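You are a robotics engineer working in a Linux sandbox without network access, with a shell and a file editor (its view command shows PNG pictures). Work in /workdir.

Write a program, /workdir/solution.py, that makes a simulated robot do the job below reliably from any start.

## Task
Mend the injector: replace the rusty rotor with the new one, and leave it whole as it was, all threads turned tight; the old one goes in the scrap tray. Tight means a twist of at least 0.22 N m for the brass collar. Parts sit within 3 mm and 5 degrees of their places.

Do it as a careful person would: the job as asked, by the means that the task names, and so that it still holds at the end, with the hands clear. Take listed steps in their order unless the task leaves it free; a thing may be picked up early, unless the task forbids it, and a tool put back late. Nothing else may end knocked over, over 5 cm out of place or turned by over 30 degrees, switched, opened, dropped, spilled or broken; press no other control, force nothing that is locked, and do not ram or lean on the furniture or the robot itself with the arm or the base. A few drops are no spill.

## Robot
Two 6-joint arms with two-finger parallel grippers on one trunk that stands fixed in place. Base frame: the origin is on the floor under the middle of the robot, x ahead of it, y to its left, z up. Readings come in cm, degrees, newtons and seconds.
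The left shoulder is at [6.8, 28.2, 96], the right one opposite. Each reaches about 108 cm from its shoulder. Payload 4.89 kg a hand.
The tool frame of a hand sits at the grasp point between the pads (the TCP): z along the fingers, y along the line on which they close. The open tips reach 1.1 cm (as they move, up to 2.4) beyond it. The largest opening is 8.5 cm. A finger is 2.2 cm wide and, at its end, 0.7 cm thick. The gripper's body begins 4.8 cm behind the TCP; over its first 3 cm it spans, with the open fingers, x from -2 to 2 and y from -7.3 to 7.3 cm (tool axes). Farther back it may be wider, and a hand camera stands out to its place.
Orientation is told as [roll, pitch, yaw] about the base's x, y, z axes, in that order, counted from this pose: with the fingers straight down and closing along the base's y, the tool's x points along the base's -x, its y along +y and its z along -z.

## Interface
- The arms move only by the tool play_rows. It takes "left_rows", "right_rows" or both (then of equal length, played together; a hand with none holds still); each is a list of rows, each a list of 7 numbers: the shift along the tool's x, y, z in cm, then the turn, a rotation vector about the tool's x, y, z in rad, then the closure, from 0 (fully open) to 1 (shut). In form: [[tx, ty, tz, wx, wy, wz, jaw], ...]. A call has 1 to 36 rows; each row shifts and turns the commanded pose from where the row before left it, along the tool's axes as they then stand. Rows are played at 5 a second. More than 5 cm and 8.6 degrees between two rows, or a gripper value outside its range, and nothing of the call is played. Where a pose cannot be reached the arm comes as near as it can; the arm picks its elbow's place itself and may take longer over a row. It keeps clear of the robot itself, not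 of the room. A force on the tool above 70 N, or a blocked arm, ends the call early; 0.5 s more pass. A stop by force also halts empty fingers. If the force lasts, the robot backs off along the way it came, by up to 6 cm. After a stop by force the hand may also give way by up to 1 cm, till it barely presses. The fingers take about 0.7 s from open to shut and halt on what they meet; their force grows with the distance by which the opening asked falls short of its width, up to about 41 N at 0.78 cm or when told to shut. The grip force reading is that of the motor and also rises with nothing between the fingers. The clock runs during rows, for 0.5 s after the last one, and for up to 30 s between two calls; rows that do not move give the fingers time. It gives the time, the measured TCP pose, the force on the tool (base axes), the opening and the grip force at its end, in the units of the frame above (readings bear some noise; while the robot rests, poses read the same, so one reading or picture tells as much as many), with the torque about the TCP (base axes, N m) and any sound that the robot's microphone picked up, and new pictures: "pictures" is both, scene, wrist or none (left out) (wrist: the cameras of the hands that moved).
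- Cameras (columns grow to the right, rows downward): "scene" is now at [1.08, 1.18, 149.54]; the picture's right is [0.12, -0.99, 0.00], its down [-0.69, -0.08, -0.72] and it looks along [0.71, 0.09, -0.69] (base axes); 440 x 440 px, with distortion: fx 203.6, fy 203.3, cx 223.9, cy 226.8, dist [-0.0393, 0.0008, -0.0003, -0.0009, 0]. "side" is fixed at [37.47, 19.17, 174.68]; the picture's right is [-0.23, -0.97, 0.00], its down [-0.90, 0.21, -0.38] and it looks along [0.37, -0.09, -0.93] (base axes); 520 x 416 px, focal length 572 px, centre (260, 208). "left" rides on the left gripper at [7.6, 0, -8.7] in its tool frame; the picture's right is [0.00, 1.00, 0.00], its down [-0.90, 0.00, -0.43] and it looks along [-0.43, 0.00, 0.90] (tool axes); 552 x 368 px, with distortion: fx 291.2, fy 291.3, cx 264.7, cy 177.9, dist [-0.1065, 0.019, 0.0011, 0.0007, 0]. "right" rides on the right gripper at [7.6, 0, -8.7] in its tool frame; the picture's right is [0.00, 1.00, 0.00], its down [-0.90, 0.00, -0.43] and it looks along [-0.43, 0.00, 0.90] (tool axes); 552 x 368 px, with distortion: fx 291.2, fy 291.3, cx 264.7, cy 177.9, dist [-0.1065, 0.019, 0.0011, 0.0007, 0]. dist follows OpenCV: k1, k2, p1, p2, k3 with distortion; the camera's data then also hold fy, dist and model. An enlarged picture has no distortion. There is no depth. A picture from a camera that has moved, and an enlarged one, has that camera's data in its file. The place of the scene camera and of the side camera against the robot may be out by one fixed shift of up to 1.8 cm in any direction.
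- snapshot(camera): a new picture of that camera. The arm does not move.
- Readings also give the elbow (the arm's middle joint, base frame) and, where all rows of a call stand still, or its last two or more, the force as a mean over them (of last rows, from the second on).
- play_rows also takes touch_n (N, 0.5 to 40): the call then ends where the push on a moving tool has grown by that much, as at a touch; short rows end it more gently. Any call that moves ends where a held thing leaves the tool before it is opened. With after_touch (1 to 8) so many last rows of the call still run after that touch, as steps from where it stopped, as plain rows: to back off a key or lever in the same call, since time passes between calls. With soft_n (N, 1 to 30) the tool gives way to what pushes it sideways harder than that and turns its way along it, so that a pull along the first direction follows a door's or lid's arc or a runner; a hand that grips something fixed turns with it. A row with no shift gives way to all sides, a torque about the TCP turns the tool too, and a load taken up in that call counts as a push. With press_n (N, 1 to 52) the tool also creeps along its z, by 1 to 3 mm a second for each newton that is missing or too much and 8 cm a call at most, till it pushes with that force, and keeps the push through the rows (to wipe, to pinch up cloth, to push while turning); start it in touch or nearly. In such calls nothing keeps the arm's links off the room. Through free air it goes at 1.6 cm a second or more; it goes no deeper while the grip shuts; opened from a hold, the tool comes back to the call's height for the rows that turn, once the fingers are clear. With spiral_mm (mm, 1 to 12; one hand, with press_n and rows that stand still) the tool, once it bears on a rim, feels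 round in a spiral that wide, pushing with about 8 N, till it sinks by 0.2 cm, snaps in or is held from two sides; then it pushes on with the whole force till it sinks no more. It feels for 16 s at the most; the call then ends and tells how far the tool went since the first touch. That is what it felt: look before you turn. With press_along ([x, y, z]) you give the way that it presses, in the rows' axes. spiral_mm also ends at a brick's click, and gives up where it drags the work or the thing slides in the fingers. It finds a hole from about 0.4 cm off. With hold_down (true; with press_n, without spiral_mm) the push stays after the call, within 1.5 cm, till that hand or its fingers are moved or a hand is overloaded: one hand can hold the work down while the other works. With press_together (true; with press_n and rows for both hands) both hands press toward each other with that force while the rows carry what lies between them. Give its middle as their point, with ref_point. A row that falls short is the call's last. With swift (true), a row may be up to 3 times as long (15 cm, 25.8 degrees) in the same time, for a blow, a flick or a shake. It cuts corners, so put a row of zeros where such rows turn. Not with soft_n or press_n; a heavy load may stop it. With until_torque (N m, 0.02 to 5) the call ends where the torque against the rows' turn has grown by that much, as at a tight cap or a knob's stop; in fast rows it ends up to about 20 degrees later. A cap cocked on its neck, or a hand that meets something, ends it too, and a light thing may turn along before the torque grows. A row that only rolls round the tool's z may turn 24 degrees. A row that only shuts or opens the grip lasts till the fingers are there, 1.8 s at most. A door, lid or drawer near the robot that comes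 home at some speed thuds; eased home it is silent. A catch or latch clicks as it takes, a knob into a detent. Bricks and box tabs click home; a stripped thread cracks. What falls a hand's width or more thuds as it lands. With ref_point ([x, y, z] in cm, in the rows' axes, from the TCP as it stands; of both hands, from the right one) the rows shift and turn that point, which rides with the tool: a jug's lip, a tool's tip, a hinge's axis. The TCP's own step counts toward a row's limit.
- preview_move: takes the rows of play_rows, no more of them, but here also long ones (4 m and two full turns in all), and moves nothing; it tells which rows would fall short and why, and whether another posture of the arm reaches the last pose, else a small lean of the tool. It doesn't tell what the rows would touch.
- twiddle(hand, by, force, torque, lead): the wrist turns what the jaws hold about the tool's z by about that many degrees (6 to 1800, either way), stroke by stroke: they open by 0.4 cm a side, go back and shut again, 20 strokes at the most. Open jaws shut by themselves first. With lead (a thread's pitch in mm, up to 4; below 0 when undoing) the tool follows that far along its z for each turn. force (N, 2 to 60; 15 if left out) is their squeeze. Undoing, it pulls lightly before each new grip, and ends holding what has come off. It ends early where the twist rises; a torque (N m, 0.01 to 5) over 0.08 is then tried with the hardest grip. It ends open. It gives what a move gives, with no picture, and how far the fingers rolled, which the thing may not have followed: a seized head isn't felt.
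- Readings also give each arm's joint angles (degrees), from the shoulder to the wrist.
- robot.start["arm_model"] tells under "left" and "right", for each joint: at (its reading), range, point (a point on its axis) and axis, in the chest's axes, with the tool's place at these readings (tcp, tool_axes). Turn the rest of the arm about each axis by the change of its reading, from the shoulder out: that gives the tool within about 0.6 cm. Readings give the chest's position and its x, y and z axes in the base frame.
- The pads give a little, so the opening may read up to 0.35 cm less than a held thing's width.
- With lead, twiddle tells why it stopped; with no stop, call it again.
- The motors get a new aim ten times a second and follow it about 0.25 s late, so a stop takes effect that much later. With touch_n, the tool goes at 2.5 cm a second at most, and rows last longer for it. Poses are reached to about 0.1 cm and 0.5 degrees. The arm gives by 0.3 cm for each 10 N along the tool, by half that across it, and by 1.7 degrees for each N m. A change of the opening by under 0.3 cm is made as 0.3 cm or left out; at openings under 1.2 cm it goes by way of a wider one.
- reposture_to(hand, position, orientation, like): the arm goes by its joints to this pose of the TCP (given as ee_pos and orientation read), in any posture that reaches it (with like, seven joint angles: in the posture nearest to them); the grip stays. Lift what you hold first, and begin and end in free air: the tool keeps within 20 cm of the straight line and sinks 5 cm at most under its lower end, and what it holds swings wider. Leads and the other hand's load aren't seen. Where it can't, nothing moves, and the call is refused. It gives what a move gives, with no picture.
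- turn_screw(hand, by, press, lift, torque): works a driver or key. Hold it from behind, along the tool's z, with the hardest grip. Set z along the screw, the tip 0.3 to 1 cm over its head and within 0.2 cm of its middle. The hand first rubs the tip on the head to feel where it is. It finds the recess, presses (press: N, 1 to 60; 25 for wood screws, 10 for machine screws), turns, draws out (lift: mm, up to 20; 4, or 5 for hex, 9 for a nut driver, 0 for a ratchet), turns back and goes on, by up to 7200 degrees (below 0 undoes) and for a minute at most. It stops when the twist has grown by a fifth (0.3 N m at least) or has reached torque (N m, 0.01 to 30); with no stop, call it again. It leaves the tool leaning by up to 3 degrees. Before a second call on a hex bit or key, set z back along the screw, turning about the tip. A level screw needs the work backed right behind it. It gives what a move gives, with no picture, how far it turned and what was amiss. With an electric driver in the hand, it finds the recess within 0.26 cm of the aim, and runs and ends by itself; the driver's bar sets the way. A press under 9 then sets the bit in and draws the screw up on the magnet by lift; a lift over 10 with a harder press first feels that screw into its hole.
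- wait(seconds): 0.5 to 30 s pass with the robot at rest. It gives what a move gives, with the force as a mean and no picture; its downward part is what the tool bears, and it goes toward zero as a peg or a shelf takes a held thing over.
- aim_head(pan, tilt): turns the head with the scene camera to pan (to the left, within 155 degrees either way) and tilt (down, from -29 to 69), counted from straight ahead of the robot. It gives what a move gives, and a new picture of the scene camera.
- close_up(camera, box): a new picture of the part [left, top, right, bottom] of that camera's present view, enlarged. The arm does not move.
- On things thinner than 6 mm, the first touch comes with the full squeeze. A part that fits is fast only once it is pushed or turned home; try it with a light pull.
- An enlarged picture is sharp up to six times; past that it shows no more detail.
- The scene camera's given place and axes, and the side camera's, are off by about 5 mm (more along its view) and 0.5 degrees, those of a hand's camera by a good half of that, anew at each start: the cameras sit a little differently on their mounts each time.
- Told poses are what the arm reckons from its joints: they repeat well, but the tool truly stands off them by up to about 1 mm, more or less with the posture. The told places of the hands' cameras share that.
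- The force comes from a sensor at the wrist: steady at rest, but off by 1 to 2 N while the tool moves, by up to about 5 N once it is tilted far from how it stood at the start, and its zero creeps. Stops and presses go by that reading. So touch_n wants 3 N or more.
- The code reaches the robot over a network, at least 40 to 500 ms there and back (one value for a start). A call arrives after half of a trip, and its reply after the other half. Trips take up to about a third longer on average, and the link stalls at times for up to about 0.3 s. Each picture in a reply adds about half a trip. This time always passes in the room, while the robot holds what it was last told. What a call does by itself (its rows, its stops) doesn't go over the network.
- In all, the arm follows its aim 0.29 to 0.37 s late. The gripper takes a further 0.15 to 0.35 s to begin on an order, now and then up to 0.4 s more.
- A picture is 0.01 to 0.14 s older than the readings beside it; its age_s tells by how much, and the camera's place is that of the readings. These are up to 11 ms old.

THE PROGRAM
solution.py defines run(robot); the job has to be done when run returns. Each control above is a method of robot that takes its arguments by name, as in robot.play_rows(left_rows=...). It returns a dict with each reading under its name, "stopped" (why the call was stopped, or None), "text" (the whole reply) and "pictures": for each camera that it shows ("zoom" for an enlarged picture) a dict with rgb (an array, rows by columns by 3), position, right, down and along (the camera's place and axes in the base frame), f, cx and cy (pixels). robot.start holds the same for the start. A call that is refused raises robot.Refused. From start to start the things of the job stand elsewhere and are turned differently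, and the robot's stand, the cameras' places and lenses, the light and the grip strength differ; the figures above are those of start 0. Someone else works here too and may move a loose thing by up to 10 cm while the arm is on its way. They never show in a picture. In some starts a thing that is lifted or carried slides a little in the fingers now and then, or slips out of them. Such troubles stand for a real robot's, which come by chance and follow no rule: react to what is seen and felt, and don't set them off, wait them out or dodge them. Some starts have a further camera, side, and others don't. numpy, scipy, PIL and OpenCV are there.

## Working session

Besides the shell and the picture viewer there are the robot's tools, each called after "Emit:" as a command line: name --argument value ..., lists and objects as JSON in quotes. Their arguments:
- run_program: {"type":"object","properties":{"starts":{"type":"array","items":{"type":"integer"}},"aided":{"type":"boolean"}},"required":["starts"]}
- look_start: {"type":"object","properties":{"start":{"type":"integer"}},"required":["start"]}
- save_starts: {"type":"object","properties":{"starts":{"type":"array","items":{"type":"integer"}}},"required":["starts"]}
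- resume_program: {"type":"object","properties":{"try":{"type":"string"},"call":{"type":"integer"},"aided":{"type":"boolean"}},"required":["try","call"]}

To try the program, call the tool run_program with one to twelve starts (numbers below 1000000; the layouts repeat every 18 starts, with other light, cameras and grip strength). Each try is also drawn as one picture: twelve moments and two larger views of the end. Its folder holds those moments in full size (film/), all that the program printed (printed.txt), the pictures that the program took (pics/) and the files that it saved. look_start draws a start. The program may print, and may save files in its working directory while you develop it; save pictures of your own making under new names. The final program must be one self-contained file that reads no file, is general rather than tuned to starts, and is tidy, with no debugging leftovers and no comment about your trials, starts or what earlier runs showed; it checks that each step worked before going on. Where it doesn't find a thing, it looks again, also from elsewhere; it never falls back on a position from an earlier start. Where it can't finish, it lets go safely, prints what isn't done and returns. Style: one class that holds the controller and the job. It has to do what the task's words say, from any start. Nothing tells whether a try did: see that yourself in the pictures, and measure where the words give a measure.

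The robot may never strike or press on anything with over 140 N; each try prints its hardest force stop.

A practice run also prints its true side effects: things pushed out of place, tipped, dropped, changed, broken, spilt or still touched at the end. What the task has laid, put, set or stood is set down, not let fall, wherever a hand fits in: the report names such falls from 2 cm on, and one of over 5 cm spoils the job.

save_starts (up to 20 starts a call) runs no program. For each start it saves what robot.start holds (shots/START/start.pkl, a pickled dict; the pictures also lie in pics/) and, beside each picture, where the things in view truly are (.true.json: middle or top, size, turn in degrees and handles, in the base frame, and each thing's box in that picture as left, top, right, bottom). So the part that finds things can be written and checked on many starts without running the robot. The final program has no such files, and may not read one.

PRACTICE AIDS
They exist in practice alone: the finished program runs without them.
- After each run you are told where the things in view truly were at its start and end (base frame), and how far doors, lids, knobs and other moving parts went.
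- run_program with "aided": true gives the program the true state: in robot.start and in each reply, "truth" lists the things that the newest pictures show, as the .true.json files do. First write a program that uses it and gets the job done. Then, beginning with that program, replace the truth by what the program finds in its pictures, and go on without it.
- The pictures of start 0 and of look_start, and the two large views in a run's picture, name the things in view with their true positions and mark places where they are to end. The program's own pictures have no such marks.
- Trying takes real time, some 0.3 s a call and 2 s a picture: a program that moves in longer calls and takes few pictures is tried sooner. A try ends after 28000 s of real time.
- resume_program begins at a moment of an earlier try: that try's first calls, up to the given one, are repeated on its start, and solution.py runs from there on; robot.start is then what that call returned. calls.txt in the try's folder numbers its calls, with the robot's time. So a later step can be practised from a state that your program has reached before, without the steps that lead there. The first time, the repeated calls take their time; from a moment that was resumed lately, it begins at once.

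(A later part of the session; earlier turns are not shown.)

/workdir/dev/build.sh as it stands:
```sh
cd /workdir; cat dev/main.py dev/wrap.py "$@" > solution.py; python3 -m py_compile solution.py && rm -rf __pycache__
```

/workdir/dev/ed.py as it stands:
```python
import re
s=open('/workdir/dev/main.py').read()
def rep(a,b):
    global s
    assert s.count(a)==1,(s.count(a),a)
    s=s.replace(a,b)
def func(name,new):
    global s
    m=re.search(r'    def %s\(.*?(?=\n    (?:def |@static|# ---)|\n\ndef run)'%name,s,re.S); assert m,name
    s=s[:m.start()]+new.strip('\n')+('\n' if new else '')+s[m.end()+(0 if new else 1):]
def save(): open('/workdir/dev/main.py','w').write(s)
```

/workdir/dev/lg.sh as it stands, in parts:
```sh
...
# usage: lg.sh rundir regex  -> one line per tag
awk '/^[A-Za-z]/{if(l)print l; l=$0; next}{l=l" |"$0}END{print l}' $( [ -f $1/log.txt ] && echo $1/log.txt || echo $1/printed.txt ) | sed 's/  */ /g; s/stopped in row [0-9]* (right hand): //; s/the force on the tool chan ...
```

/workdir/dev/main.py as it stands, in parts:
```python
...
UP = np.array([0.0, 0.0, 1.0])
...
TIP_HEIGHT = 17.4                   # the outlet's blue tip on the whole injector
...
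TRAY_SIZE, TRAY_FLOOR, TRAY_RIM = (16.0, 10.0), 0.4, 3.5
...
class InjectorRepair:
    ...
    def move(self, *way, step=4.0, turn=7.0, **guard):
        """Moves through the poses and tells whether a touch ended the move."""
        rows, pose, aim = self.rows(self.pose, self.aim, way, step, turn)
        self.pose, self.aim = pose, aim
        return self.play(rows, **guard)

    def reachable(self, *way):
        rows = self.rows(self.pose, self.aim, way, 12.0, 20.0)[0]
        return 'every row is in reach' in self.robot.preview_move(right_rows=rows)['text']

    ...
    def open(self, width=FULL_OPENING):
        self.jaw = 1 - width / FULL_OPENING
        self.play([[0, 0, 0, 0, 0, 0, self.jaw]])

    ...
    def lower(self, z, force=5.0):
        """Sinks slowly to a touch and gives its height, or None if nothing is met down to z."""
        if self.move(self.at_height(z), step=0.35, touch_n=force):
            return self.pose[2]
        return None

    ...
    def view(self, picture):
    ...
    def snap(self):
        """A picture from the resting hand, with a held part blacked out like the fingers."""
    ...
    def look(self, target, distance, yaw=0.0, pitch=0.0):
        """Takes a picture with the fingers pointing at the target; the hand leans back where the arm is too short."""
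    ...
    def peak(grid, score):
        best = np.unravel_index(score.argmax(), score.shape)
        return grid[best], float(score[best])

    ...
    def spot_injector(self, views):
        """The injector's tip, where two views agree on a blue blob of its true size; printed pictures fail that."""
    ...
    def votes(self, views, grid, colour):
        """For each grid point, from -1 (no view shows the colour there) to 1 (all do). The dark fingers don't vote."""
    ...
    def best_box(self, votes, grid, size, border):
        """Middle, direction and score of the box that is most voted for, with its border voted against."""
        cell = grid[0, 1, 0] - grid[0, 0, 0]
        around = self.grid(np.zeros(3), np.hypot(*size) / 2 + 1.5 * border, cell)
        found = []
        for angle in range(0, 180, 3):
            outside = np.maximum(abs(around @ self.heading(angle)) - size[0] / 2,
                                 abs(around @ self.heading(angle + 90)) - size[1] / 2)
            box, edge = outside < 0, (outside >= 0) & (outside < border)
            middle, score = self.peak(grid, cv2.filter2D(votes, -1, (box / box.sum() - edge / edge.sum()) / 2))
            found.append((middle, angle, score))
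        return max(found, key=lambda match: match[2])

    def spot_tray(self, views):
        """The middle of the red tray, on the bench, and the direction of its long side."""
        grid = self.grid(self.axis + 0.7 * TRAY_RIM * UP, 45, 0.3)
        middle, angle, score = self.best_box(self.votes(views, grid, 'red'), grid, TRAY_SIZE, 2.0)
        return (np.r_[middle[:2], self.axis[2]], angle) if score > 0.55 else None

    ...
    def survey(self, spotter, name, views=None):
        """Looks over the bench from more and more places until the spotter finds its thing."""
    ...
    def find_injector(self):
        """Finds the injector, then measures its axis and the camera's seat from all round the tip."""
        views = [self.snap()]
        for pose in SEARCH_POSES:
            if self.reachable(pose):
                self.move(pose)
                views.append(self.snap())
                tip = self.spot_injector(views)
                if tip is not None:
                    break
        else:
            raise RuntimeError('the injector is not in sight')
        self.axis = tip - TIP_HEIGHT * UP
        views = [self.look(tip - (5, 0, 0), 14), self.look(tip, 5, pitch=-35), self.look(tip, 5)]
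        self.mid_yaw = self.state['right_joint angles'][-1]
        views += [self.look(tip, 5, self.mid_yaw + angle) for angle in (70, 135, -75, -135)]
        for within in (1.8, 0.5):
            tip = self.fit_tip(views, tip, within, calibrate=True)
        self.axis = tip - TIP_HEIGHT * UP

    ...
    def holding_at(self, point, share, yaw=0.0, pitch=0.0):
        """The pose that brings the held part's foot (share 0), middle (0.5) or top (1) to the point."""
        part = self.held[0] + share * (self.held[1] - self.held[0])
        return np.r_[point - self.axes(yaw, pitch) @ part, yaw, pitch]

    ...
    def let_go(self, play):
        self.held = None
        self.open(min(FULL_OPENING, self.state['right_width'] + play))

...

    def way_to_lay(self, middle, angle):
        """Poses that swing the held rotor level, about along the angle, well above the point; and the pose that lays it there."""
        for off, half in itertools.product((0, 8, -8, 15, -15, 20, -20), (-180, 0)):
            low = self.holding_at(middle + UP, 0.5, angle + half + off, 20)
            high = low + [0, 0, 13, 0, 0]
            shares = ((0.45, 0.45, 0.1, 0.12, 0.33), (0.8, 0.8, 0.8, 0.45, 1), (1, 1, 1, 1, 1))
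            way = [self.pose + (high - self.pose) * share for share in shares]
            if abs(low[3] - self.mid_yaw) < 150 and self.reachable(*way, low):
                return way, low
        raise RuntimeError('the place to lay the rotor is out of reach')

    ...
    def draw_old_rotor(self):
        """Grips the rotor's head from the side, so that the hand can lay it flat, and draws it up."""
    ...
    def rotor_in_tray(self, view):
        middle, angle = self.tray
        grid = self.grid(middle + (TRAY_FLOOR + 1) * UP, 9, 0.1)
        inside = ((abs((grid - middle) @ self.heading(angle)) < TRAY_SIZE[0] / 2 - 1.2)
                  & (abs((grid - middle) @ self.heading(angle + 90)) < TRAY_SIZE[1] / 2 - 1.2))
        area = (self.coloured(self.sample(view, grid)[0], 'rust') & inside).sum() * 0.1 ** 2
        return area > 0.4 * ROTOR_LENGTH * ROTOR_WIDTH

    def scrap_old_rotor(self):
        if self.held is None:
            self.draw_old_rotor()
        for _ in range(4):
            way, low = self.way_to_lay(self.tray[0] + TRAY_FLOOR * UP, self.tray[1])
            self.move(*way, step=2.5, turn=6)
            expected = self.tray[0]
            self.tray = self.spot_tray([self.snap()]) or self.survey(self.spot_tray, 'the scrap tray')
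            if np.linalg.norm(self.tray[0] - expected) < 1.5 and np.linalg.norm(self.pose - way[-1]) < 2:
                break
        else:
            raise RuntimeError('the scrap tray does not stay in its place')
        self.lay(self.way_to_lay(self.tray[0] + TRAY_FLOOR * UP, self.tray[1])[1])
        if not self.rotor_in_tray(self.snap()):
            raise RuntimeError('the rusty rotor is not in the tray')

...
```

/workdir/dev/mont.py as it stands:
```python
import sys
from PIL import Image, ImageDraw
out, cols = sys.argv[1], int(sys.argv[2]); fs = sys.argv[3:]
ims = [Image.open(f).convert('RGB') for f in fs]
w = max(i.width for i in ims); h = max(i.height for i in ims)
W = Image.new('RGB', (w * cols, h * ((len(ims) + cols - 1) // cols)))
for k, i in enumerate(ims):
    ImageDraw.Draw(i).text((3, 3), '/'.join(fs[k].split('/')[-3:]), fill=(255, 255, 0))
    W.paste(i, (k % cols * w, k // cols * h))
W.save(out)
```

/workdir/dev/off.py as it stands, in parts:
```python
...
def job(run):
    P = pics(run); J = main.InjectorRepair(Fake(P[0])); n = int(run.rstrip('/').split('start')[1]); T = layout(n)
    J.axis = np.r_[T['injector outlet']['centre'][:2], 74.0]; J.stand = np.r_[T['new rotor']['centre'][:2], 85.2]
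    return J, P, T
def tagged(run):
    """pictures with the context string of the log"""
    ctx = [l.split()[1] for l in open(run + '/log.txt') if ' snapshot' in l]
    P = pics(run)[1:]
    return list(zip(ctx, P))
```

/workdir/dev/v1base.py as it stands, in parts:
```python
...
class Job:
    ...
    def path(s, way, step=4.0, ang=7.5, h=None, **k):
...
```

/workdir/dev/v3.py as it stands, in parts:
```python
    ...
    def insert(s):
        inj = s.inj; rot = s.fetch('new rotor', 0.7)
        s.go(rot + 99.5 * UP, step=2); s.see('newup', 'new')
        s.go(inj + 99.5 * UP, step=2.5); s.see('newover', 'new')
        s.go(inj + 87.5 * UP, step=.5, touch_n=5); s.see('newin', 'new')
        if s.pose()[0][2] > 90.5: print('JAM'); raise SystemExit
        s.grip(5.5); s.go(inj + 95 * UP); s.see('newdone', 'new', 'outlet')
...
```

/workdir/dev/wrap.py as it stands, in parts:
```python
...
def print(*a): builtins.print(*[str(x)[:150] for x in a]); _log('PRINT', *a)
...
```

```bash
cd /workdir; grep -n -B3 -A1 "left the tool" runs/016_*/log.txt | grep -v "   =" | sed 's/, / /g; s/runs.016_//; s/.log.txt//; s/ T \[[^]]*\]//; s/stopped in row/ROW/' | grep -v snapshot | cut -c1-200
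```

```text
start13-153-137 move<take<draw_old_rotor<scrap_old_rotor t 214.9 [80.22 -9.94 88.11] [0.3 -69.9 4.8] F [0.3 0.5 -1.9] w 4.52 gf 0.1 q 4.3  
start13-154-138 open<grasp<take<draw_old_rotor<scrap_old_rotor t 217.2 [80.22 -9.95 88.11] [0.3 -69.9 4.8] F [0.0 0.4 -2.0] w 1.77 gf 27.9 q 4.3  
start13-155-139 move<take<draw_old_rotor<scrap_old_rotor t 218.9 [80.24 -9.97 89.55] [0.3 -69.8 4.8] F [1.1 0.2 -4.6] w 1.77 gf 27.9 q 4.3  
start13:156:140 move<draw_old_rotor<scrap_old_rotor t 220.4 [80.31 -9.96 95.1] [0.3 -69.8 4.8] F [0.7 0.5 -2.5] w 0.0 gf 22.1 q 4.3 ROW 5 (right hand): the held thing left the tool; 
start13:157:PRINT lay the rusty rotor in the scrap tray: ROW 5 (right hand): the held thing left the tool
start13-158-141 open<let_go<back_off t 221.9 [80.31 -9.97 95.15] [0.3 -69.8 4.8] F [0.7 0.3 -2.4] w 2.01 gf 0.1 q 4.3  
--
start26-187-169 move<take<take_upright<take_new_rotor<fit_new_rotor t 235.6 [71.04 -13.88 85.94] [0.4 0.1 0.1] F [-0.5 0.1 1.0] w 4.36 gf 0.0 q 12.3  
start26-188-170 open<grasp<take<take_upright<take_new_rotor t 237.7 [71.05 -13.89 85.95] [0.4 0.1 0.1] F [-0.2 0.0 0.9] w 1.8 gf 40.2 q 12.3  
start26-189-171 move<take<take_upright<take_new_rotor<fit_new_rotor t 239.2 [71.01 -13.9 87.47] [0.4 0.1 0.1] F [-0.3 -0.2 -2.1] w 1.8 gf 40.0 q 12.3  
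start26:190:172 move<carry<fit_new_rotor t 240.3 [71.02 -13.9 93.17] [0.5 0.0 0.1] F [-0.1 -0.4 0.1] w 0.0 gf 28.8 q 12.3 ROW 4 (right hand): the held thing left the tool; 
start26:191:PRINT fit the new rotor: ROW 4 (right hand): the held thing left the tool
start26-192-173 open<let_go<back_off t 241.8 [71.03 -13.91 93.16] [0.4 0.1 0.1] F [0.0 -0.5 0.4] w 2.0 gf 0.1 q 12.3  
--
start26-211-192 move<take<take_upright<take_new_rotor<fit_new_rotor t 267.5 [70.98 -14.0 85.89] [0.0 -0.2 0.1] F [-0.2 -0.2 1.0] w 4.32 gf 0.0 q 12.3  
start26-212-193 open<grasp<take<take_upright<take_new_rotor t 269.6 [70.98 -14.0 85.9] [0.0 -0.2 0.1] F [-0.1 0.1 0.9] w 1.8 gf 40.0 q 12.3  
start26-213-194 move<take<take_upright<take_new_rotor<fit_new_rotor t 271.2 [70.95 -14.03 87.44] [0.0 -0.2 0.1] F [-0.6 0.2 -1.9] w 1.8 gf 40.0 q 12.3  
start26:214:195 move<carry<fit_new_rotor t 272.5 [70.95 -14.02 94.05] [0.0 -0.3 0.1] F [-0.2 -0.4 0.4] w 0.0 gf 32.0 q 12.3 ROW 4 (right hand): the held thing left the tool; 
start26:215:PRINT fit the new rotor: ROW 4 (right hand): the held thing left the tool
start26-216-196 open<let_go<back_off t 273.8 [70.96 -14.02 94.03] [0.0 -0.3 0.1] F [-0.2 -0.6 0.3] w 2.0 gf 0.1 q 12.3  
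--
start30-240-224 move<travel<look<survey<scrap_old_rotor t 299.5 [64.44 -2.9 106.07] [0.2 0.1 0.2] F [0.7 0.0 -1.9] w 1.76 gf 35.4 q 22.5  
start30-241-225 rest<snap<look<survey<scrap_old_rotor t 300.4 [64.46 -2.89 106.1] [0.2 0.1 0.2] F [0.9 0.2 -2.0] w 1.76 gf 35.6 q 22.5  
start30:243:228 move<travel<look<survey<scrap_old_rotor t 302.1 [71.31 -11.75 106.06] [-0.1 0.3 0.3] F [-0.1 -0.1 -0.5] w 0.0 gf 28.7 q 13.9 ROW 5 (right hand): the held thing left the tool; heard: th
start30:244:PRINT lay the rusty rotor in the scrap tray: ROW 5 (right hand): the held thing left the tool
start30-245-229 open<let_go<back_off t 303.4 [71.33 -11.77 106.05] [-0.2 0.3 0.3] F [-0.6 0.2 -0.1] w 2.0 gf 0.1 q 13.9  heard: thud
--
start7-191-173 move<take<take_upright<take_new_rotor<fit_new_rotor t 303.3 [64.13 -13.92 85.94] [0.1 0.0 -0.3] F [0.4 0.0 0.0] w 4.29 gf 0.0 q 14.1  
start7-192-174 open<grasp<take<take_upright<take_new_rotor t 305.8 [64.13 -13.92 85.94] [0.1 0.0 -0.3] F [0.0 0.0 -0.4] w 1.8 gf 39.2 q 14.1  
start7-193-175 move<take<take_upright<take_new_rotor<fit_new_rotor t 307.7 [64.08 -13.91 87.47] [0.1 0.1 -0.3] F [-0.3 -0.8 -2.8] w 1.8 gf 38.9 q 14.1  
start7:194:176 move<carry<fit_new_rotor t 309.4 [64.07 -13.96 95.46] [0.1 0.0 -0.3] F [0.0 -0.1 -1.1] w 0.0 gf 31.3 q 14.1 ROW 5 (right hand): the held thing left the tool; 
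start7:195:PRINT fit the new rotor: ROW 5 (right hand): the held thing left the tool
start7-196-177 open<let_go<back_off t 311.1 [64.08 -13.96 95.47] [0.1 0.0 -0.3] F [-0.4 0.0 -1.0] w 2.01 gf 0.0 q 14.1  
```

```bash
cd /workdir; python3 - <<'E'
exec(open('/workdir/dev/ed.py').read())
rep("""        views = [self.look(tip - (5, 0, 0), 14), self.look(tip, 5, pitch=-35), self.look(tip, 5)]
""","""        views = [self.look(tip + (-4, side, 0), 16) for side in (7, -7)]
        tip = self.spot_injector(views)
        if tip is None:
            raise RuntimeError('the injector is not where it seemed to be')
        self.axis = tip - TIP_HEIGHT * UP
        views += [self.look(tip, 5, pitch=-35), self.look(tip, 5)]
""")
rep("if score > 0.55 else None","if score > 0.48 else None")
func('way_to_lay','''
    def hover_level(self, middle, angle):
        """Swings the held rotor level, about along the angle, well above the point; gives the pose that lays it there."""
        for off, half in itertools.product((0, 8, -8, 15, -15, 20, -20), (-180, 0)):
            low = self.holding_at(middle + UP, 0.5, angle + half + off, 20)
            high = low + [0, 0, 13, 0, 0]
            shares = ((0.45, 0.45, 0.1, 0.12, 0.33), (0.8, 0.8, 0.8, 0.45, 1), (1, 1, 1, 1, 1))
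            way = [self.pose + (high - self.pose) * share for share in shares]
            if abs(low[3] - self.mid_yaw) < 150 and self.reachable(*way, low):
                self.move(*way, step=2.5, turn=6)
                return low
        raise RuntimeError('the place to lay the rotor is out of reach')
''')
func('lay','''
    def lay(self, middle, angle):
        low = self.hover_level(middle, angle)
        self.move(low + [0, 0, 5, 0, 0], step=2.5)
        touch = self.lower(low[2] - 1.5, 4)
        if touch is None or touch > low[2] + 2.4:
            raise RuntimeError('the rotor did not come down on its place')
        self.let_go(1.5)
        self.move(low + [0, 0, 13, 0, 0])
''')
func('scrap_old_rotor','''
    def scrap_old_rotor(self):
        if self.held is None:
            self.draw_old_rotor()
        self.hover_level(self.tray[0] + TRAY_FLOOR * UP, self.tray[1])
        self.tray = self.spot_tray([self.snap()]) or self.survey(self.spot_tray, 'the scrap tray')
        self.lay(self.tray[0] + TRAY_FLOOR * UP, self.tray[1])
        if not self.rotor_in_tray(self.snap()):
            raise RuntimeError('the rusty rotor is not in the tray')
''')
save()
E
dev/build.sh; cat > /tmp/t2.py <<'E'
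import sys; sys.path.insert(0,'/workdir/dev')
from off import *
U=main.UP
for run in sys.argv[1:]:
    J,P,T=job(run); TP=tagged(run)
    W=[J.view(p) for c,p in TP if c=='snap<scrap_old_rotor']
    if W:
        grid=J.grid(J.axis+2.45*U,45,.3); m,a,s=J.best_box(J.votes(W[:1],grid,'red'),grid,main.TRAY_SIZE,2.0); print(run,'tray (no mask) %s %d %.2f'%((m-T['scrap tray']['centre'])[:2],a,s))
E
python3 /tmp/t2.py runs/016_*
```

```text
runs/016_start0 tray (no mask) [0.2 0.7] 48 0.51
runs/016_start13 tray (no mask) [0.8  0.75] 48 0.47
runs/016_start25 tray (no mask) [0.2 0.2] 48 0.57
runs/016_start26 tray (no mask) [-0.1   0.45] 48 0.54
runs/016_start27 tray (no mask) [-0.1   0.75] 48 0.54
runs/016_start28 tray (no mask) [0.2 0.1] 48 0.54
runs/016_start29 tray (no mask) [0.5 0.2] 48 0.52
runs/016_start30 tray (no mask) [0.5 0.5] 48 0.47
runs/016_start31 tray (no mask) [0.5  0.45] 48 0.53
runs/016_start5 tray (no mask) [-0.1  0.1] 48 0.51
runs/016_start7 tray (no mask) [0.5 0.5] 48 0.52
```

```bash
cd /workdir; python3 - <<'E'
exec(open('/workdir/dev/ed.py').read())
rep("if score > 0.48 else None","if score > 0.4 else None")
rep("""            box, edge = outside < 0, (outside >= 0) & (outside < border)
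            middle, score = self.peak(grid, cv2.filter2D(votes, -1, (box / box.sum() - edge / edge.sum()) / 2))
""","""            masks = outside < 0, (outside >= 0) & (outside < border)
            box, edge = (cv2.filter2D(votes, -1, mask / mask.sum()) for mask in masks)
            middle, score = self.peak(grid, (box - edge) / 2 * (box > 0.2))
""")
save()
E
dev/build.sh
```

```text
(no output)
```

Emit:
run_program --starts '[24,55,40,48,25,30,100,101,102,103,104,105]' --aided true

```text
start 24: the program ran to its end; ended at 510 s after 275 calls; force stops 0; side effects: none; picture: runs/019_start24/film.png
truly, at the start (base frame, cm): new rotor middle [56.9, -13.8, 79.6], turned -135.0 degrees; injector outlet middle [67.2, -2.8, 88.6], turned -135.0 degrees; brass collar middle [67.2, -2.8, 85.7], turned -135.0 degrees; worm scrap top [65.8, 16.2, 74.4], turned -133.0 degrees; scrap tray middle [65.8, 16.2, 75.7], turned -133.0 degrees
truly, at the end (base frame, cm): new rotor middle [67.2, -2.8, 82.6], turned -143.0 degrees; injector outlet middle [67.2, -2.8, 88.6], turned -134.0 degrees; brass collar middle [67.2, -2.8, 85.7], turned -50.0 degrees; rusty rotor middle [65.8, 16.7, 75.4], turned 146.0 degrees; worm scrap top [65.8, 16.3, 74.4], turned -133.0 degrees; scrap tray middle [65.8, 16.3, 75.7], turned -133.0 degrees; injector leaflet middle [91.9, -10.7, 87.3], turned -120.0 degrees
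The injector is mended.

start 55: the program ran to its end; ended at 233 s after 177 calls; force stops 0; side effects: none; picture: runs/019_start55/film.png
truly, at the start (base frame, cm): new rotor middle [64.0, -13.8, 79.6], turned -135.0 degrees; injector outlet middle [74.2, -2.8, 88.6], turned -135.0 degrees; brass collar middle [74.2, -2.8, 85.7], turned -135.0 degrees; worm scrap top [72.8, 16.2, 74.4], turned -133.0 degrees; scrap tray middle [72.8, 16.2, 75.7], turned -133.0 degrees
truly, at the end (base frame, cm): new rotor middle [64.0, -13.8, 79.6], turned -135.0 degrees; injector outlet middle [74.2, -2.8, 88.6], turned -135.0 degrees; brass collar middle [74.2, -2.8, 85.7], turned -135.0 degrees; worm scrap top [72.8, 16.2, 74.4], turned -133.0 degrees; scrap tray middle [72.8, 16.2, 75.7], turned -133.0 degrees; injector leaflet middle [94.3, -13.7, 87.3], turned -141.0 degrees
find the new rotor, the tray and a free place: the new rotor is not in sight
find the new rotor, the tray and a free place: the new rotor is not in sight
find the new rotor, the tray and a free place: the new rotor is not in sight
find the new rotor, the tray and a free place: the new rotor is not in sight
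Not done: find the new rotor, the tray and a free place; undo the collar; put the outlet and the collar aside; lay the rusty rotor in the scrap tray;

start 40: the program ran to its end; ended at 526 s after 307 calls; force stops 0; side effects: none; picture: runs/019_start40/film.png
truly, at the start (base frame, cm): new rotor middle [71.1, -20.9, 79.6], turned -135.0 degrees; injector outlet middle [81.3, -9.9, 88.6], turned -135.0 degrees; brass collar middle [81.3, -9.9, 85.7], turned -135.0 degrees; worm scrap top [79.9, 9.2, 74.4], turned -133.0 degrees; scrap tray middle [79.9, 9.2, 75.7], turned -133.0 degrees
truly, at the end (base frame, cm): new rotor middle [81.3, -10.0, 82.6], turned -135.0 degrees; injector outlet middle [81.3, -10.0, 88.6], turned -133.0 degrees; brass collar middle [81.3, -9.9, 85.7], turned -133.0 degrees; rusty rotor middle [80.2, 9.6, 75.4], turned 137.0 degrees; worm scrap top [79.9, 9.2, 74.4], turned -133.0 degrees; scrap tray middle [79.9, 9.2, 75.7], turned -133.0 degrees; injector leaflet middle [101.1, -30.2, 87.3], turned -130.0 degrees
undo the collar: the collar does not come off its thread
The injector is mended.

start 48: the program ran to its end; ended at 430 s after 267 calls; force stops 0; side effects: none; picture: runs/019_start48/film.png
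truly, at the start (base frame, cm): new rotor middle [71.1, -13.8, 79.6], turned -135.0 degrees; injector outlet middle [81.3, -2.8, 88.6], turned -135.0 degrees; brass collar middle [81.3, -2.8, 85.7], turned -135.0 degrees; worm scrap top [79.9, 16.2, 74.4], turned -133.0 degrees
truly, at the end (base frame, cm): new rotor middle [81.4, -2.9, 82.6], turned -135.0 degrees; injector outlet middle [81.4, -2.8, 88.6], turned -134.0 degrees; brass collar middle [81.3, -2.8, 85.7], turned 128.0 degrees; rusty rotor middle [80.1, 16.7, 75.4], turned 146.0 degrees; worm scrap top [79.9, 16.2, 74.4], turned -133.0 degrees; scrap tray middle [79.9, 16.2, 75.7], turned -133.0 degrees; injector leaflet middle [106.3, -15.6, 87.3], turned -127.0 degrees
The injector is mended.

start 25: the program ran to its end; ended at 431 s after 276 calls; force stops 0; side effects: none; picture: runs/019_start25/film.png
truly, at the start (base frame, cm): new rotor middle [64.0, -13.8, 79.6], turned -135.0 degrees; injector outlet middle [74.2, -2.8, 88.6], turned -135.0 degrees; brass collar middle [74.2, -2.8, 85.7], turned -135.0 degrees; worm scrap top [72.8, 16.2, 74.4], turned -133.0 degrees; scrap tray middle [72.8, 16.2, 75.7], turned -133.0 degrees
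truly, at the end (base frame, cm): new rotor middle [74.2, -2.9, 82.6], turned -135.0 degrees; injector outlet middle [74.3, -2.9, 88.6], turned -134.0 degrees; brass collar middle [74.2, -2.8, 85.7], turned 128.0 degrees; rusty rotor middle [72.9, 16.3, 75.4], turned 146.0 degrees; worm scrap top [72.8, 16.3, 74.4], turned -133.0 degrees; scrap tray middle [72.8, 16.3, 75.7], turned -133.0 degrees; injector leaflet middle [96.2, -19.1, 87.3], turned -121.0 degrees
lay the rusty rotor in the scrap tray: stopped in row 4 (right hand): the held thing left the tool
The injector is mended.

start 30: the program ran to its end; ended at 426 s after 274 calls; force stops 0; side effects: none; picture: runs/019_start30/film.png
truly, at the start (base frame, cm): new rotor middle [71.1, -13.8, 79.6], turned -135.0 degrees; injector outlet middle [81.3, -2.8, 88.6], turned -135.0 degrees; brass collar middle [81.3, -2.8, 85.7], turned -135.0 degrees; worm scrap top [79.9, 16.2, 74.4], turned -133.0 degrees
truly, at the end (base frame, cm): new rotor middle [81.4, -2.8, 82.6], turned -136.0 degrees; injector outlet middle [81.3, -2.8, 88.6], turned -135.0 degrees; brass collar middle [81.3, -2.8, 85.7], turned 38.0 degrees; rusty rotor middle [80.1, 16.4, 75.4], turned 145.0 degrees; worm scrap top [79.9, 16.2, 74.4], turned -133.0 degrees; scrap tray middle [79.9, 16.2, 75.7], turned -133.0 degrees; injector leaflet middle [106.3, -15.6, 87.3], turned -127.0 degrees
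The injector is mended.

start 100: the program ran to its end; ended at 441 s after 273 calls; force stops 0; side effects: none; picture: runs/019_start100/film.png
truly, at the start (base frame, cm): new rotor middle [67.5, -24.4, 79.6], turned -135.0 degrees; injector outlet middle [77.8, -13.5, 88.6], turned -135.0 degrees; brass collar middle [77.8, -13.5, 85.7], turned -135.0 degrees; worm scrap top [76.4, 5.6, 74.4], turned -133.0 degrees; scrap tray middle [76.4, 5.6, 75.7], turned -133.0 degrees
truly, at the end (base frame, cm): new rotor middle [77.8, -13.5, 82.6], turned -135.0 degrees; injector outlet middle [77.8, -13.4, 88.6], turned -135.0 degrees; brass collar middle [77.8, -13.5, 85.7], turned 135.0 degrees; rusty rotor middle [77.1, 6.0, 75.4], turned 137.0 degrees; worm scrap top [76.4, 5.6, 74.4], turned -133.0 degrees; scrap tray middle [76.4, 5.6, 75.7], turned -133.0 degrees; injector leaflet middle [95.6, -26.2, 87.3], turned -144.0 degrees
lay the rusty rotor in the scrap tray: stopped in row 4 (right hand): the held thing left the tool
The injector is mended.

start 101: the program ran to its end; ended at 526 s after 318 calls; force stops 0; side effects: none; picture: runs/019_start101/film.png
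truly, at the start (base frame, cm): new rotor middle [71.1, -13.8, 79.6], turned -135.0 degrees; injector outlet middle [81.3, -2.8, 88.6], turned -135.0 degrees; brass collar middle [81.3, -2.8, 85.7], turned -135.0 degrees; worm scrap top [79.9, 16.2, 74.4], turned -133.0 degrees
truly, at the end (base frame, cm): new rotor middle [81.3, -2.9, 82.6], turned -133.0 degrees; injector outlet middle [81.3, -2.8, 88.6], turned -137.0 degrees; brass collar middle [81.3, -2.8, 85.7], turned 37.0 degrees; rusty rotor middle [80.5, 16.1, 75.4], turned 146.0 degrees; worm scrap top [79.9, 16.2, 74.4], turned -133.0 degrees; scrap tray middle [79.9, 16.2, 75.7], turned -133.0 degrees; injector leaflet middle [98.9, -16.7, 87.3], turned -135.0 degrees
fit the new rotor: stopped in row 5 (right hand): the held thing left the tool
fit the new rotor: stopped in row 4 (right hand): the held thing left the tool
The injector is mended.

start 102: the program ran to its end; ended at 483 s after 270 calls; force stops 0; side effects: none; picture: runs/019_start102/film.png
truly, at the start (base frame, cm): new rotor middle [71.1, -13.8, 79.6], turned -135.0 degrees; injector outlet middle [81.3, -2.8, 88.6], turned -135.0 degrees; brass collar middle [81.3, -2.8, 85.7], turned -135.0 degrees; worm scrap top [79.9, 16.2, 74.4], turned -133.0 degrees; scrap tray middle [79.9, 16.2, 75.7], turned -133.0 degrees
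truly, at the end (base frame, cm): new rotor middle [81.3, -2.9, 82.6], turned -135.0 degrees; injector outlet middle [81.2, -2.8, 88.6], turned -135.0 degrees; brass collar middle [81.3, -2.8, 85.7], turned 45.0 degrees; rusty rotor middle [80.0, 16.7, 75.4], turned 145.0 degrees; worm scrap top [79.9, 16.2, 74.4], turned -133.0 degrees; scrap tray middle [79.9, 16.2, 75.7], turned -133.0 degrees; injector leaflet middle [106.3, -15.6, 87.3], turned -127.0 degrees
The injector is mended.

start 103: the program ran to its end; ended at 414 s after 265 calls; force stops 0; side effects: none; picture: runs/019_start103/film.png
truly, at the start (base frame, cm): new rotor middle [71.1, -20.9, 79.6], turned -135.0 degrees; injector outlet middle [81.3, -9.9, 88.6], turned -135.0 degrees; brass collar middle [81.3, -9.9, 85.7], turned -135.0 degrees; worm scrap top [79.9, 9.2, 74.4], turned -133.0 degrees
truly, at the end (base frame, cm): new rotor middle [81.3, -9.9, 82.6], turned -134.0 degrees; injector outlet middle [81.3, -9.8, 88.6], turned -135.0 degrees; brass collar middle [81.3, -9.9, 85.7], turned 122.0 degrees; rusty rotor middle [80.6, 9.6, 75.4], turned 137.0 degrees; worm scrap top [79.9, 9.2, 74.4], turned -133.0 degrees; scrap tray middle [79.9, 9.2, 75.7], turned -133.0 degrees; injector leaflet middle [102.9, -24.1, 87.3], turned -139.0 degrees
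The injector is mended.

start 104: the program ran to its end; ended at 395 s after 255 calls; force stops 0; side effects: none; picture: runs/019_start104/film.png
truly, at the start (base frame, cm): new rotor middle [60.5, -24.4, 79.6], turned -135.0 degrees; injector outlet middle [70.7, -13.4, 88.6], turned -135.0 degrees; brass collar middle [70.7, -13.4, 85.7], turned -135.0 degrees; worm scrap top [69.3, 5.7, 74.4], turned -133.0 degrees; injector leaflet middle [88.2, -29.7, 87.3], turned -125.0 degrees
truly, at the end (base frame, cm): new rotor middle [70.8, -13.4, 82.6], turned -135.0 degrees; injector outlet middle [70.7, -13.4, 88.6], turned -133.0 degrees; brass collar middle [70.7, -13.4, 85.7], turned -137.0 degrees; rusty rotor middle [69.6, 5.8, 75.4], turned 137.0 degrees; worm scrap top [69.3, 5.7, 74.4], turned -133.0 degrees; scrap tray middle [69.3, 5.7, 75.7], turned -133.0 degrees; injector leaflet middle [88.2, -29.7, 87.3], turned -125.0 degrees
The injector is mended.

start 105: the program ran to its end; ended at 357 s after 238 calls; force stops 0; side effects: none; picture: runs/019_start105/film.png
truly, at the start (base frame, cm): new rotor middle [74.6, -17.3, 79.6], turned -135.0 degrees; injector outlet middle [84.9, -6.4, 88.6], turned -135.0 degrees; brass collar middle [84.9, -6.4, 85.7], turned -135.0 degrees; worm scrap top [83.4, 12.7, 74.4], turned -133.0 degrees
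truly, at the end (base frame, cm): new rotor middle [74.6, -17.3, 79.6], turned -135.0 degrees; injector outlet middle [73.4, -3.1, 76.8], turned -83.0 degrees; brass collar middle [73.5, -3.0, 75.1], turned 143.0 degrees; rusty rotor middle [84.9, -6.4, 82.6], turned -135.0 degrees; worm scrap top [83.4, 12.7, 74.4], turned -133.0 degrees; scrap tray middle [83.4, 12.7, 75.7], turned -133.0 degrees; injector leaflet middle [107.1, -22.2, 87.3], turned -133.0 degrees
put the outlet and the collar aside: stopped in row 3 (right hand): the held thing left the tool
put the outlet and the collar aside: stopped in row 7 (right hand): the held thing left the tool
put the outlet and the collar aside: the outlet's tip is not in sight
put the outlet and the collar aside: the outlet's tip is not in sight
Not done: put the outlet and the collar aside; lay the rusty rotor in the scrap tray; fit the new rotor; put the outlet and the collar back; tighten t
```

```bash
cd /workdir; f(){ sed 's/, / /g; s/ T \[[^]]*\]//; s/stopped in row/ROW/; s/injector //; s/brass //; s/| new rotor[^|]*//; s/| scrap tray.*//;s/<put_outlet_aside//' ; }; grep -n "" runs/019_start105/log.txt | f | awk '/grasp<take/{f=1} f' | grep -v -E "rest<|move<travel<look|survey|spot_|best_box" | cut -d: -f2- | cut -c1-210 | head -60; echo; grep -E "undo_collar|gives" runs/019_start40/log.txt | f | cut -c1-150 | grep -v "^[0-9]* open<undo" | head -60 | awk 'NR>9 && NR<38'
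```

```text
114 open<grasp<take<take_upright<take_outlet t 189.2 [84.67 -6.35 90.18] [-0.3 -0.1 0.0] F [-0.4 0.1 0.1] w 3.16 gf 24.7 q 15.6  
115 move<take<take_upright<take_outlet t 191.0 [84.74 -6.36 91.63] [-0.4 0.0 0.0] F [-0.4 0.1 -2.6] w 3.2 gf 24.6 q 15.6  
116 move<carry<stand_outlet t 192.8 [84.67 -6.29 95.94] [-0.3 -0.1 0.0] F [-0.1 0.0 -0.5] w 0.0 gf 19.7 q 15.6 ROW 3 (right hand): the held thing left the tool; 
PRINT put the outlet and the collar aside: ROW 3 (right hand): the held thing left the tool
117 open<let_go<back_off t 194.6 [84.68 -6.28 95.95] [-0.3 -0.1 0.0] F [0.0 -0.2 -0.7] w 2.0 gf 0.0 q 15.6  
118 move<back_off t 196.0 [84.61 -6.28 100.31] [-0.3 -0.1 0.0] F [0.1 0.2 0.0] w 2.0 gf 0.0 q 15.6  
119 move<back_off t 198.4 [74.75 -6.29 103.28] [0.2 0.0 -0.1] F [-0.2 -0.4 -0.8] w 2.0 gf 0.0 q 17.5  
120 open<back_off t 201.4 [74.67 -6.34 103.27] [0.2 0.0 -0.1] F [-0.4 -0.1 -0.3] w 8.52 gf 0.0 q 17.5  
136 snap<look<locate_outlet snapshot | outlet [84.8 -6.4 88.6] y-128.0 t0 | collar [84.9 -6.4 86.3] y135.0 t0 
   = best_match (array([87.13 -7.11 79.52]) 0.14210301497562075) 
   = best_match (array([84.65 -6.34 91.32]) 0.7926759260922411) 
140 snap<look<locate_outlet snapshot | outlet [84.8 -6.4 88.6] y-128.0 t0 | collar [84.9 -6.4 86.3] y135.0 t0 
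144 snap<look<locate_outlet snapshot | outlet [84.8 -6.4 88.6] y-128.0 t0 | collar [84.9 -6.4 86.3] y135.0 t0 
148 snap<look<locate_outlet snapshot | outlet [84.8 -6.4 88.6] y-128.0 t0 | collar [84.9 -6.4 86.3] y135.0 t0 
   = best_match (array([84.65 -6.31 91.32]) 0.783958714664833) 
   = best_match (array([84.65 -6.34 91.32]) 0.7457853854293099) 
   = best_match (array([84.67 -6.34 91.32]) 0.7772135036498635) 
   = fit_tip [84.65 -6.33 91.36] 
   = locate_outlet [84.65 -6.33 91.36] 
149 open<take_upright<take_outlet t 239.0 [84.66 -6.35 98.38] [-0.1 0.3 0.1] F [-0.7 -0.2 -1.1] w 5.72 gf 0.1 q 15.3  
150 move<travel<take_upright<take_outlet t 240.6 [84.61 -6.29 94.84] [0.0 -0.2 0.1] F [-0.1 0.5 -0.3] w 5.72 gf 0.0 q 15.4  
152 move<take<take_upright<take_outlet t 244.8 [84.62 -6.29 90.13] [0.0 -0.2 0.1] F [-0.4 -0.6 -0.1] w 5.72 gf 0.0 q 15.4  
153 open<grasp<take<take_upright<take_outlet t 247.1 [84.61 -6.31 90.13] [0.0 -0.1 0.0] F [-0.2 -0.1 0.1] w 3.16 gf 24.9 q 15.5  
154 move<take<take_upright<take_outlet t 248.9 [84.66 -6.29 91.6] [0.0 0.0 0.0] F [0.8 0.0 -3.2] w 3.16 gf 25.0 q 15.5  
155 move<carry<stand_outlet t 250.5 [84.7 -6.28 95.8] [0.0 -0.1 0.0] F [-0.2 0.3 -2.7] w 3.16 gf 24.8 q 15.5  
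156 move<carry<stand_outlet t 252.7 [71.58 -0.41 95.78] [-0.1 0.1 0.0] F [-0.2 -0.4 -0.7] w 0.24 gf 1.8 q 22.5 ROW 7 (right hand): the held thing left the tool; heard: thud
PRINT put the outlet and the collar aside: ROW 7 (right hand): the held thing left the tool
157 open<let_go<back_off t 254.3 [71.57 -0.38 95.82] [-0.1 0.2 0.0] F [-0.2 -0.1 -0.7] w 2.28 gf 0.1 q 22.5  
158 move<back_off t 255.7 [71.56 -0.36 100.32] [-0.1 0.2 0.0] F [0.1 0.4 -0.9] w 2.28 gf 0.0 q 22.5  
159 move<back_off t 257.1 [74.68 -6.23 103.31] [0.0 0.3 0.0] F [0.1 -0.1 -0.6] w 2.28 gf 0.1 q 17.5  
160 open<back_off t 259.3 [74.68 -6.26 103.29] [-0.1 0.3 0.0] F [-0.5 -0.3 -0.5] w 8.48 gf 0.0 q 17.5  
176 snap<look<locate_outlet snapshot | outlet [73.4 -3.1 76.8] y-83.0 t0 | collar [73.5 -3.0 75.1] y143.0 t0 | rusty rotor [84.9 -6.4 82.6] y-135.0 t0 
   = best_match (array([81.23 -8.1  79.52]) 0.09782285119170481) 
   = best_match (array([82.19 -9.38 91.32]) 0.05795030294186434) 
177 reachable<look<locate_outlet PREVIEW right hand would fall short: row 1 2 (row 1: joint 3 at its end (1 is at the shoulder); short by 2.0 cm and 0.0 degrees; no clear posture reaches the last pose from here
181 snap<look<locate_outlet snapshot | outlet [73.4 -3.1 76.8] y-83.0 t0 | collar [73.5 -3.0 75.1] y143.0 t0 | rusty rotor [84.9 -6.4 82.6] y-135.0 t0 
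   = best_match (array([76.99 -7.16 79.52]) 0.2127338918276748) 
   = best_match (array([ 86.38 -21.14  91.32]) 0.4714447628967114) 
185 snap<look<locate_outlet snapshot | outlet [73.4 -3.1 76.8] y-83.0 t0 | collar [73.5 -3.0 75.1] y143.0 t0 | rusty rotor [84.9 -6.4 82.6] y-135.0 t0 
189 snap<look<locate_outlet snapshot | outlet [73.4 -3.1 76.8] y-83.0 t0 | collar [73.5 -3.0 75.1] y143.0 t0 
193 snap<look<locate_outlet snapshot | outlet [73.4 -3.1 76.8] y-83.0 t0 | collar [73.5 -3.0 75.1] y143.0 t0 | rusty rotor [84.9 -6.4 82.6] y-135.0 t0 
   = best_match (array([ 85.41 -21.09  91.32]) 0.014109176167656891) 
   = best_match (array([ 86.13 -22.04  91.32]) 0.038148116617926726) 
   = best_match (array([ 87.06 -21.86  91.32]) 0.011715726861038415) 
PRINT put the outlet and the collar aside: the outlet's tip is not in sight
194 open<let_go<back_off t 301.2 [86.39 -21.17 98.33] [0.0 0.0 0.2] F [-0.9 -0.1 -1.1] w 8.48 gf 0.0 q 5.0  
195 move<back_off t 302.4 [86.36 -21.17 100.25] [0.0 0.0 0.2] F [-0.6 0.0 -1.0] w 8.48 gf 0.1 q 5.0  
196 move<back_off t 304.4 [74.61 -6.32 103.26] [-0.2 -0.1 0.2] F [0.4 -0.7 -0.4] w 8.48 gf 0.0 q 17.3  
197 open<back_off t 305.6 [74.61 -6.3 103.27] [0.0 0.0 0.2] F [0.5 -0.2 -0.8] w 8.48 gf 0.2 q 17.3  
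213 snap<look<locate_outlet snapshot | outlet [73.4 -3.1 76.8] y-83.0 t0 | collar [73.5 -3.0 75.1] y143.0 t0 | rusty rotor [84.9 -6.4 82.6] y-135.0 t0 
   = best_match (array([81.61 -8.39 79.52]) 0.10191203692691327) 
   = best_match (array([82.19 -9.4  91.32]) 0.05010253989594417) 
214 reachable<look<locate_outlet PREVIEW right hand would fall short: row 1 2 (row 1: joint 3 at its end (1 is at the shoulder); short by 1.7 cm and 0.0 degrees; no clear posture reaches the last pose from here
218 snap<look<locate_outlet snapshot | outlet [73.4 -3.1 76.8] y-83.0 t0 | collar [73.5 -3.0 75.1] y143.0 t0 | rusty rotor [84.9 -6.4 82.6] y-135.0 t0 
   = best_match (array([76.89 -7.16 79.52]) 0.21945331190308134) 
   = best_match (array([ 85.85 -21.56  91.32]) 0.47331817632981976) 
222 snap<look<locate_outlet snapshot | outlet [73.4 -3.1 76.8] y-83.0 t0 | collar [73.5 -3.0 75.1] y143.0 t0 | rusty rotor [84.9 -6.4 82.6] y-135.0 t0 
226 snap<look<locate_outlet snapshot | outlet [73.4 -3.1 76.8] y-83.0 t0 | collar [73.5 -3.0 75.1] y143.0 t0 
230 snap<look<locate_outlet snapshot | outlet [73.4 -3.1 76.8] y-83.0 t0 | collar [73.5 -3.0 75.1] y143.0 t0 | rusty rotor [84.9 -6.4 82.6] y-135.0 t0 
   = best_match (array([ 85.07 -21.36  91.32]) 0.01665727959235426) 

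63 spin<undo_collar t 87.8 [81.39 -10.02 87.33] [-0.1 0.1 -121.5] F [0.4 0.4 -0.4] w 6.92 gf 0.0 q 135.0  
64 open<grasp<undo_collar t 90.1 [81.32 -9.95 87.32] [-0.3 0.0 -121.4] F [-3.9 0.2 -0.1] w 5.6 gf 43.5 q 135.0  
65 spin<undo_collar t 93.2 [81.3 -9.89 87.5] [-0.3 -0.1 148.5] F [-3.1 2.6 -0.1] w 5.6 gf 43.7 q -135.0  
66 move<gives_to_pull<undo_collar t 94.2 [81.3 -9.89 87.5] [-0.3 -0.2 148.7] F [-4.3 3.7 -7.6] w 5.6 gf 43.6 q -135.2  
67 move<gives_to_pull<undo_collar t 95.2 [81.3 -9.89 87.5] [-0.3 -0.2 148.7] F [-5.9 2.5 -0.2] w 5.6 gf 43.5 q -135.2  
   = gives_to_pull False 
69 spin<undo_collar t 100.3 [81.4 -10.03 87.45] [-0.1 0.1 -121.6] F [0.5 0.4 0.4] w 6.92 gf 0.0 q 135.1  
70 open<grasp<undo_collar t 102.7 [81.31 -9.95 87.48] [-0.3 0.1 -121.4] F [-3.5 -0.1 0.3] w 5.48 gf 43.3 q 135.0  
71 spin<undo_collar t 105.9 [81.29 -9.93 87.61] [-0.2 -0.2 148.6] F [-2.9 2.8 -0.2] w 5.48 gf 43.8 q -135.1  
72 move<gives_to_pull<undo_collar t 106.9 [81.34 -9.95 87.93] [-0.1 -0.2 148.7] F [-1.9 2.3 -2.4] w 5.48 gf 43.2 q -135.2  
73 move<gives_to_pull<undo_collar t 107.9 [81.35 -9.92 87.62] [-0.2 -0.2 148.7] F [-2.7 3.1 0.7] w 5.44 gf 43.2 q -135.2  
   = gives_to_pull False 
75 spin<undo_collar t 112.5 [81.45 -10.07 87.6] [-0.1 0.1 -121.3] F [0.2 0.2 -0.3] w 6.92 gf 0.0 q 134.8  
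76 open<grasp<undo_collar t 114.8 [81.33 -9.98 87.64] [-0.4 0.1 -121.4] F [-3.6 0.4 -0.3] w 5.6 gf 43.3 q 134.9  
77 spin<undo_collar t 117.9 [81.32 -9.91 87.61] [-0.1 -0.3 148.9] F [-2.8 2.4 2.9] w 5.6 gf 43.5 q -135.3  
78 move<gives_to_pull<undo_collar t 118.9 [81.34 -9.92 87.87] [0.0 -0.4 149.1] F [-0.7 2.8 -3.2] w 5.6 gf 43.5 q -135.5  
79 move<gives_to_pull<undo_collar t 119.9 [81.33 -9.9 87.63] [-0.1 -0.3 149.1] F [-1.9 2.8 1.0] w 5.6 gf 43.7 q -135.5  
   = gives_to_pull False 
81 spin<undo_collar t 124.8 [81.39 -10.02 87.55] [-0.1 0.1 -121.4] F [0.1 0.5 -0.3] w 6.92 gf 0.0 q 134.9  
82 open<grasp<undo_collar t 127.1 [81.37 -9.93 87.59] [-0.3 0.1 -121.4] F [-3.1 1.4 -0.2] w 5.48 gf 43.7 q 134.9  
83 spin<undo_collar t 130.3 [81.35 -9.91 87.61] [-0.2 -0.4 148.6] F [-3.3 2.9 -0.4] w 5.48 gf 43.3 q -135.1  
84 move<gives_to_pull<undo_collar t 131.2 [81.38 -9.99 87.95] [-0.2 -0.4 148.8] F [-2.2 2.6 -2.4] w 5.48 gf 43.5 q -135.3  
85 move<gives_to_pull<undo_collar t 132.2 [81.37 -9.92 87.57] [-0.2 -0.5 148.8] F [-3.3 2.7 0.3] w 5.44 gf 43.3 q -135.3  
   = gives_to_pull False 
87 spin<undo_collar t 137.2 [81.41 -10.05 87.59] [0.1 -0.1 -121.4] F [-0.1 0.5 -0.1] w 6.92 gf 0.0 q 135.0  
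88 open<grasp<undo_collar t 139.4 [81.34 -9.98 87.58] [-0.2 -0.1 -121.4] F [-3.0 0.3 0.5] w 5.6 gf 43.3 q 135.0  
89 spin<undo_collar t 142.7 [81.3 -9.92 87.58] [-0.2 -0.1 149.0] F [-2.1 3.1 -0.1] w 5.6 gf 43.1 q -135.4  
90 move<gives_to_pull<undo_collar t 143.8 [81.31 -9.94 87.92] [-0.2 -0.3 149.1] F [-1.2 2.9 -2.4] w 5.6 gf 43.7 q -135.6  
```

```bash
cd /workdir
python3 - <<'E'
import glob,re,numpy as np
R=[]
for f in glob.glob('runs/01[69]_*/log.txt'):
    L=[l for l in open(f) if ' t ' in l and 'undo_collar' in l]
    for a,b in zip(L,L[1:]):
        if ' spin<' in a and 'gives' in b:
            z=lambda l:float(re.search(r'\[(.*?)\]',l)[1].split(',')[2]); F=float(re.search(r'F \[(.*?)\]',b)[1].split(',')[2])
            R.append((round(z(b)-z(a),2),F))
print(sorted(R))
E
P=runs/019_start55/pics; python3 dev/mont.py /tmp/m.png 3 $(ls $P/*_right.png | sed -n '1p;4p;7p;12,14p')
```

```text
[(0.0, -12.7), (0.0, -12.2), (0.0, -12.1), (0.0, -11.5), (0.0, -10.5), (0.0, -10.3), (0.0, -10.0), (0.0, -9.7), (0.0, -9.3), (0.0, -9.1), (0.0, -8.8), (0.0, -8.6), (0.0, -8.5), (0.0, -8.5), (0.0, -8.3), (0.0, -8.1), (0.0, -8.1), (0.0, -7.8), (0.0, -7.8), (0.0, -7.8), (0.0, -7.8), (0.0, -7.7), (0.0, -7.6), (0.0, -7.6), (0.0, -7.5), (0.0, -7.5), (0.0, -7.3), (0.0, -7.2), (0.0, -7.1), (0.0, -6.5), (0.01, -11.9), (0.01, -10.9), (0.01, -9.8), (0.01, -9.6), (0.01, -9.4), (0.01, -9.0), (0.01, -8.4), (0.01, -7.7), (0.23, -4.1), (0.26, -3.2), (0.26, -3.2), (0.29, -2.3), (0.31, -2.5), (0.31, -2.2), (0.32, -2.4), (0.32, -2.0), (0.32, -1.6), (0.33, -1.5), (0.34, -2.4), (0.34, -2.4), (0.34, -1.9), (0.34, -1.8), (0.36, -3.0), (0.36, -2.3), (0.38, -3.5), (0.38, -2.9), (0.38, -2.8), (0.38, -1.7), (0.39, -2.5), (0.4, -3.0), (0.4, -2.7), (0.4, -1.8), (0.43, -2.0), (0.43, -1.5), (0.44, -2.2), (0.44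, -1.3), (0.45, -2.5), (0.45, -1.5), (0.46, -1.7), (0.46, -1.5), (0.47, -2.1), (0.51, -1.9), (0.51, -1.4), (0.51, -1.3)]
```

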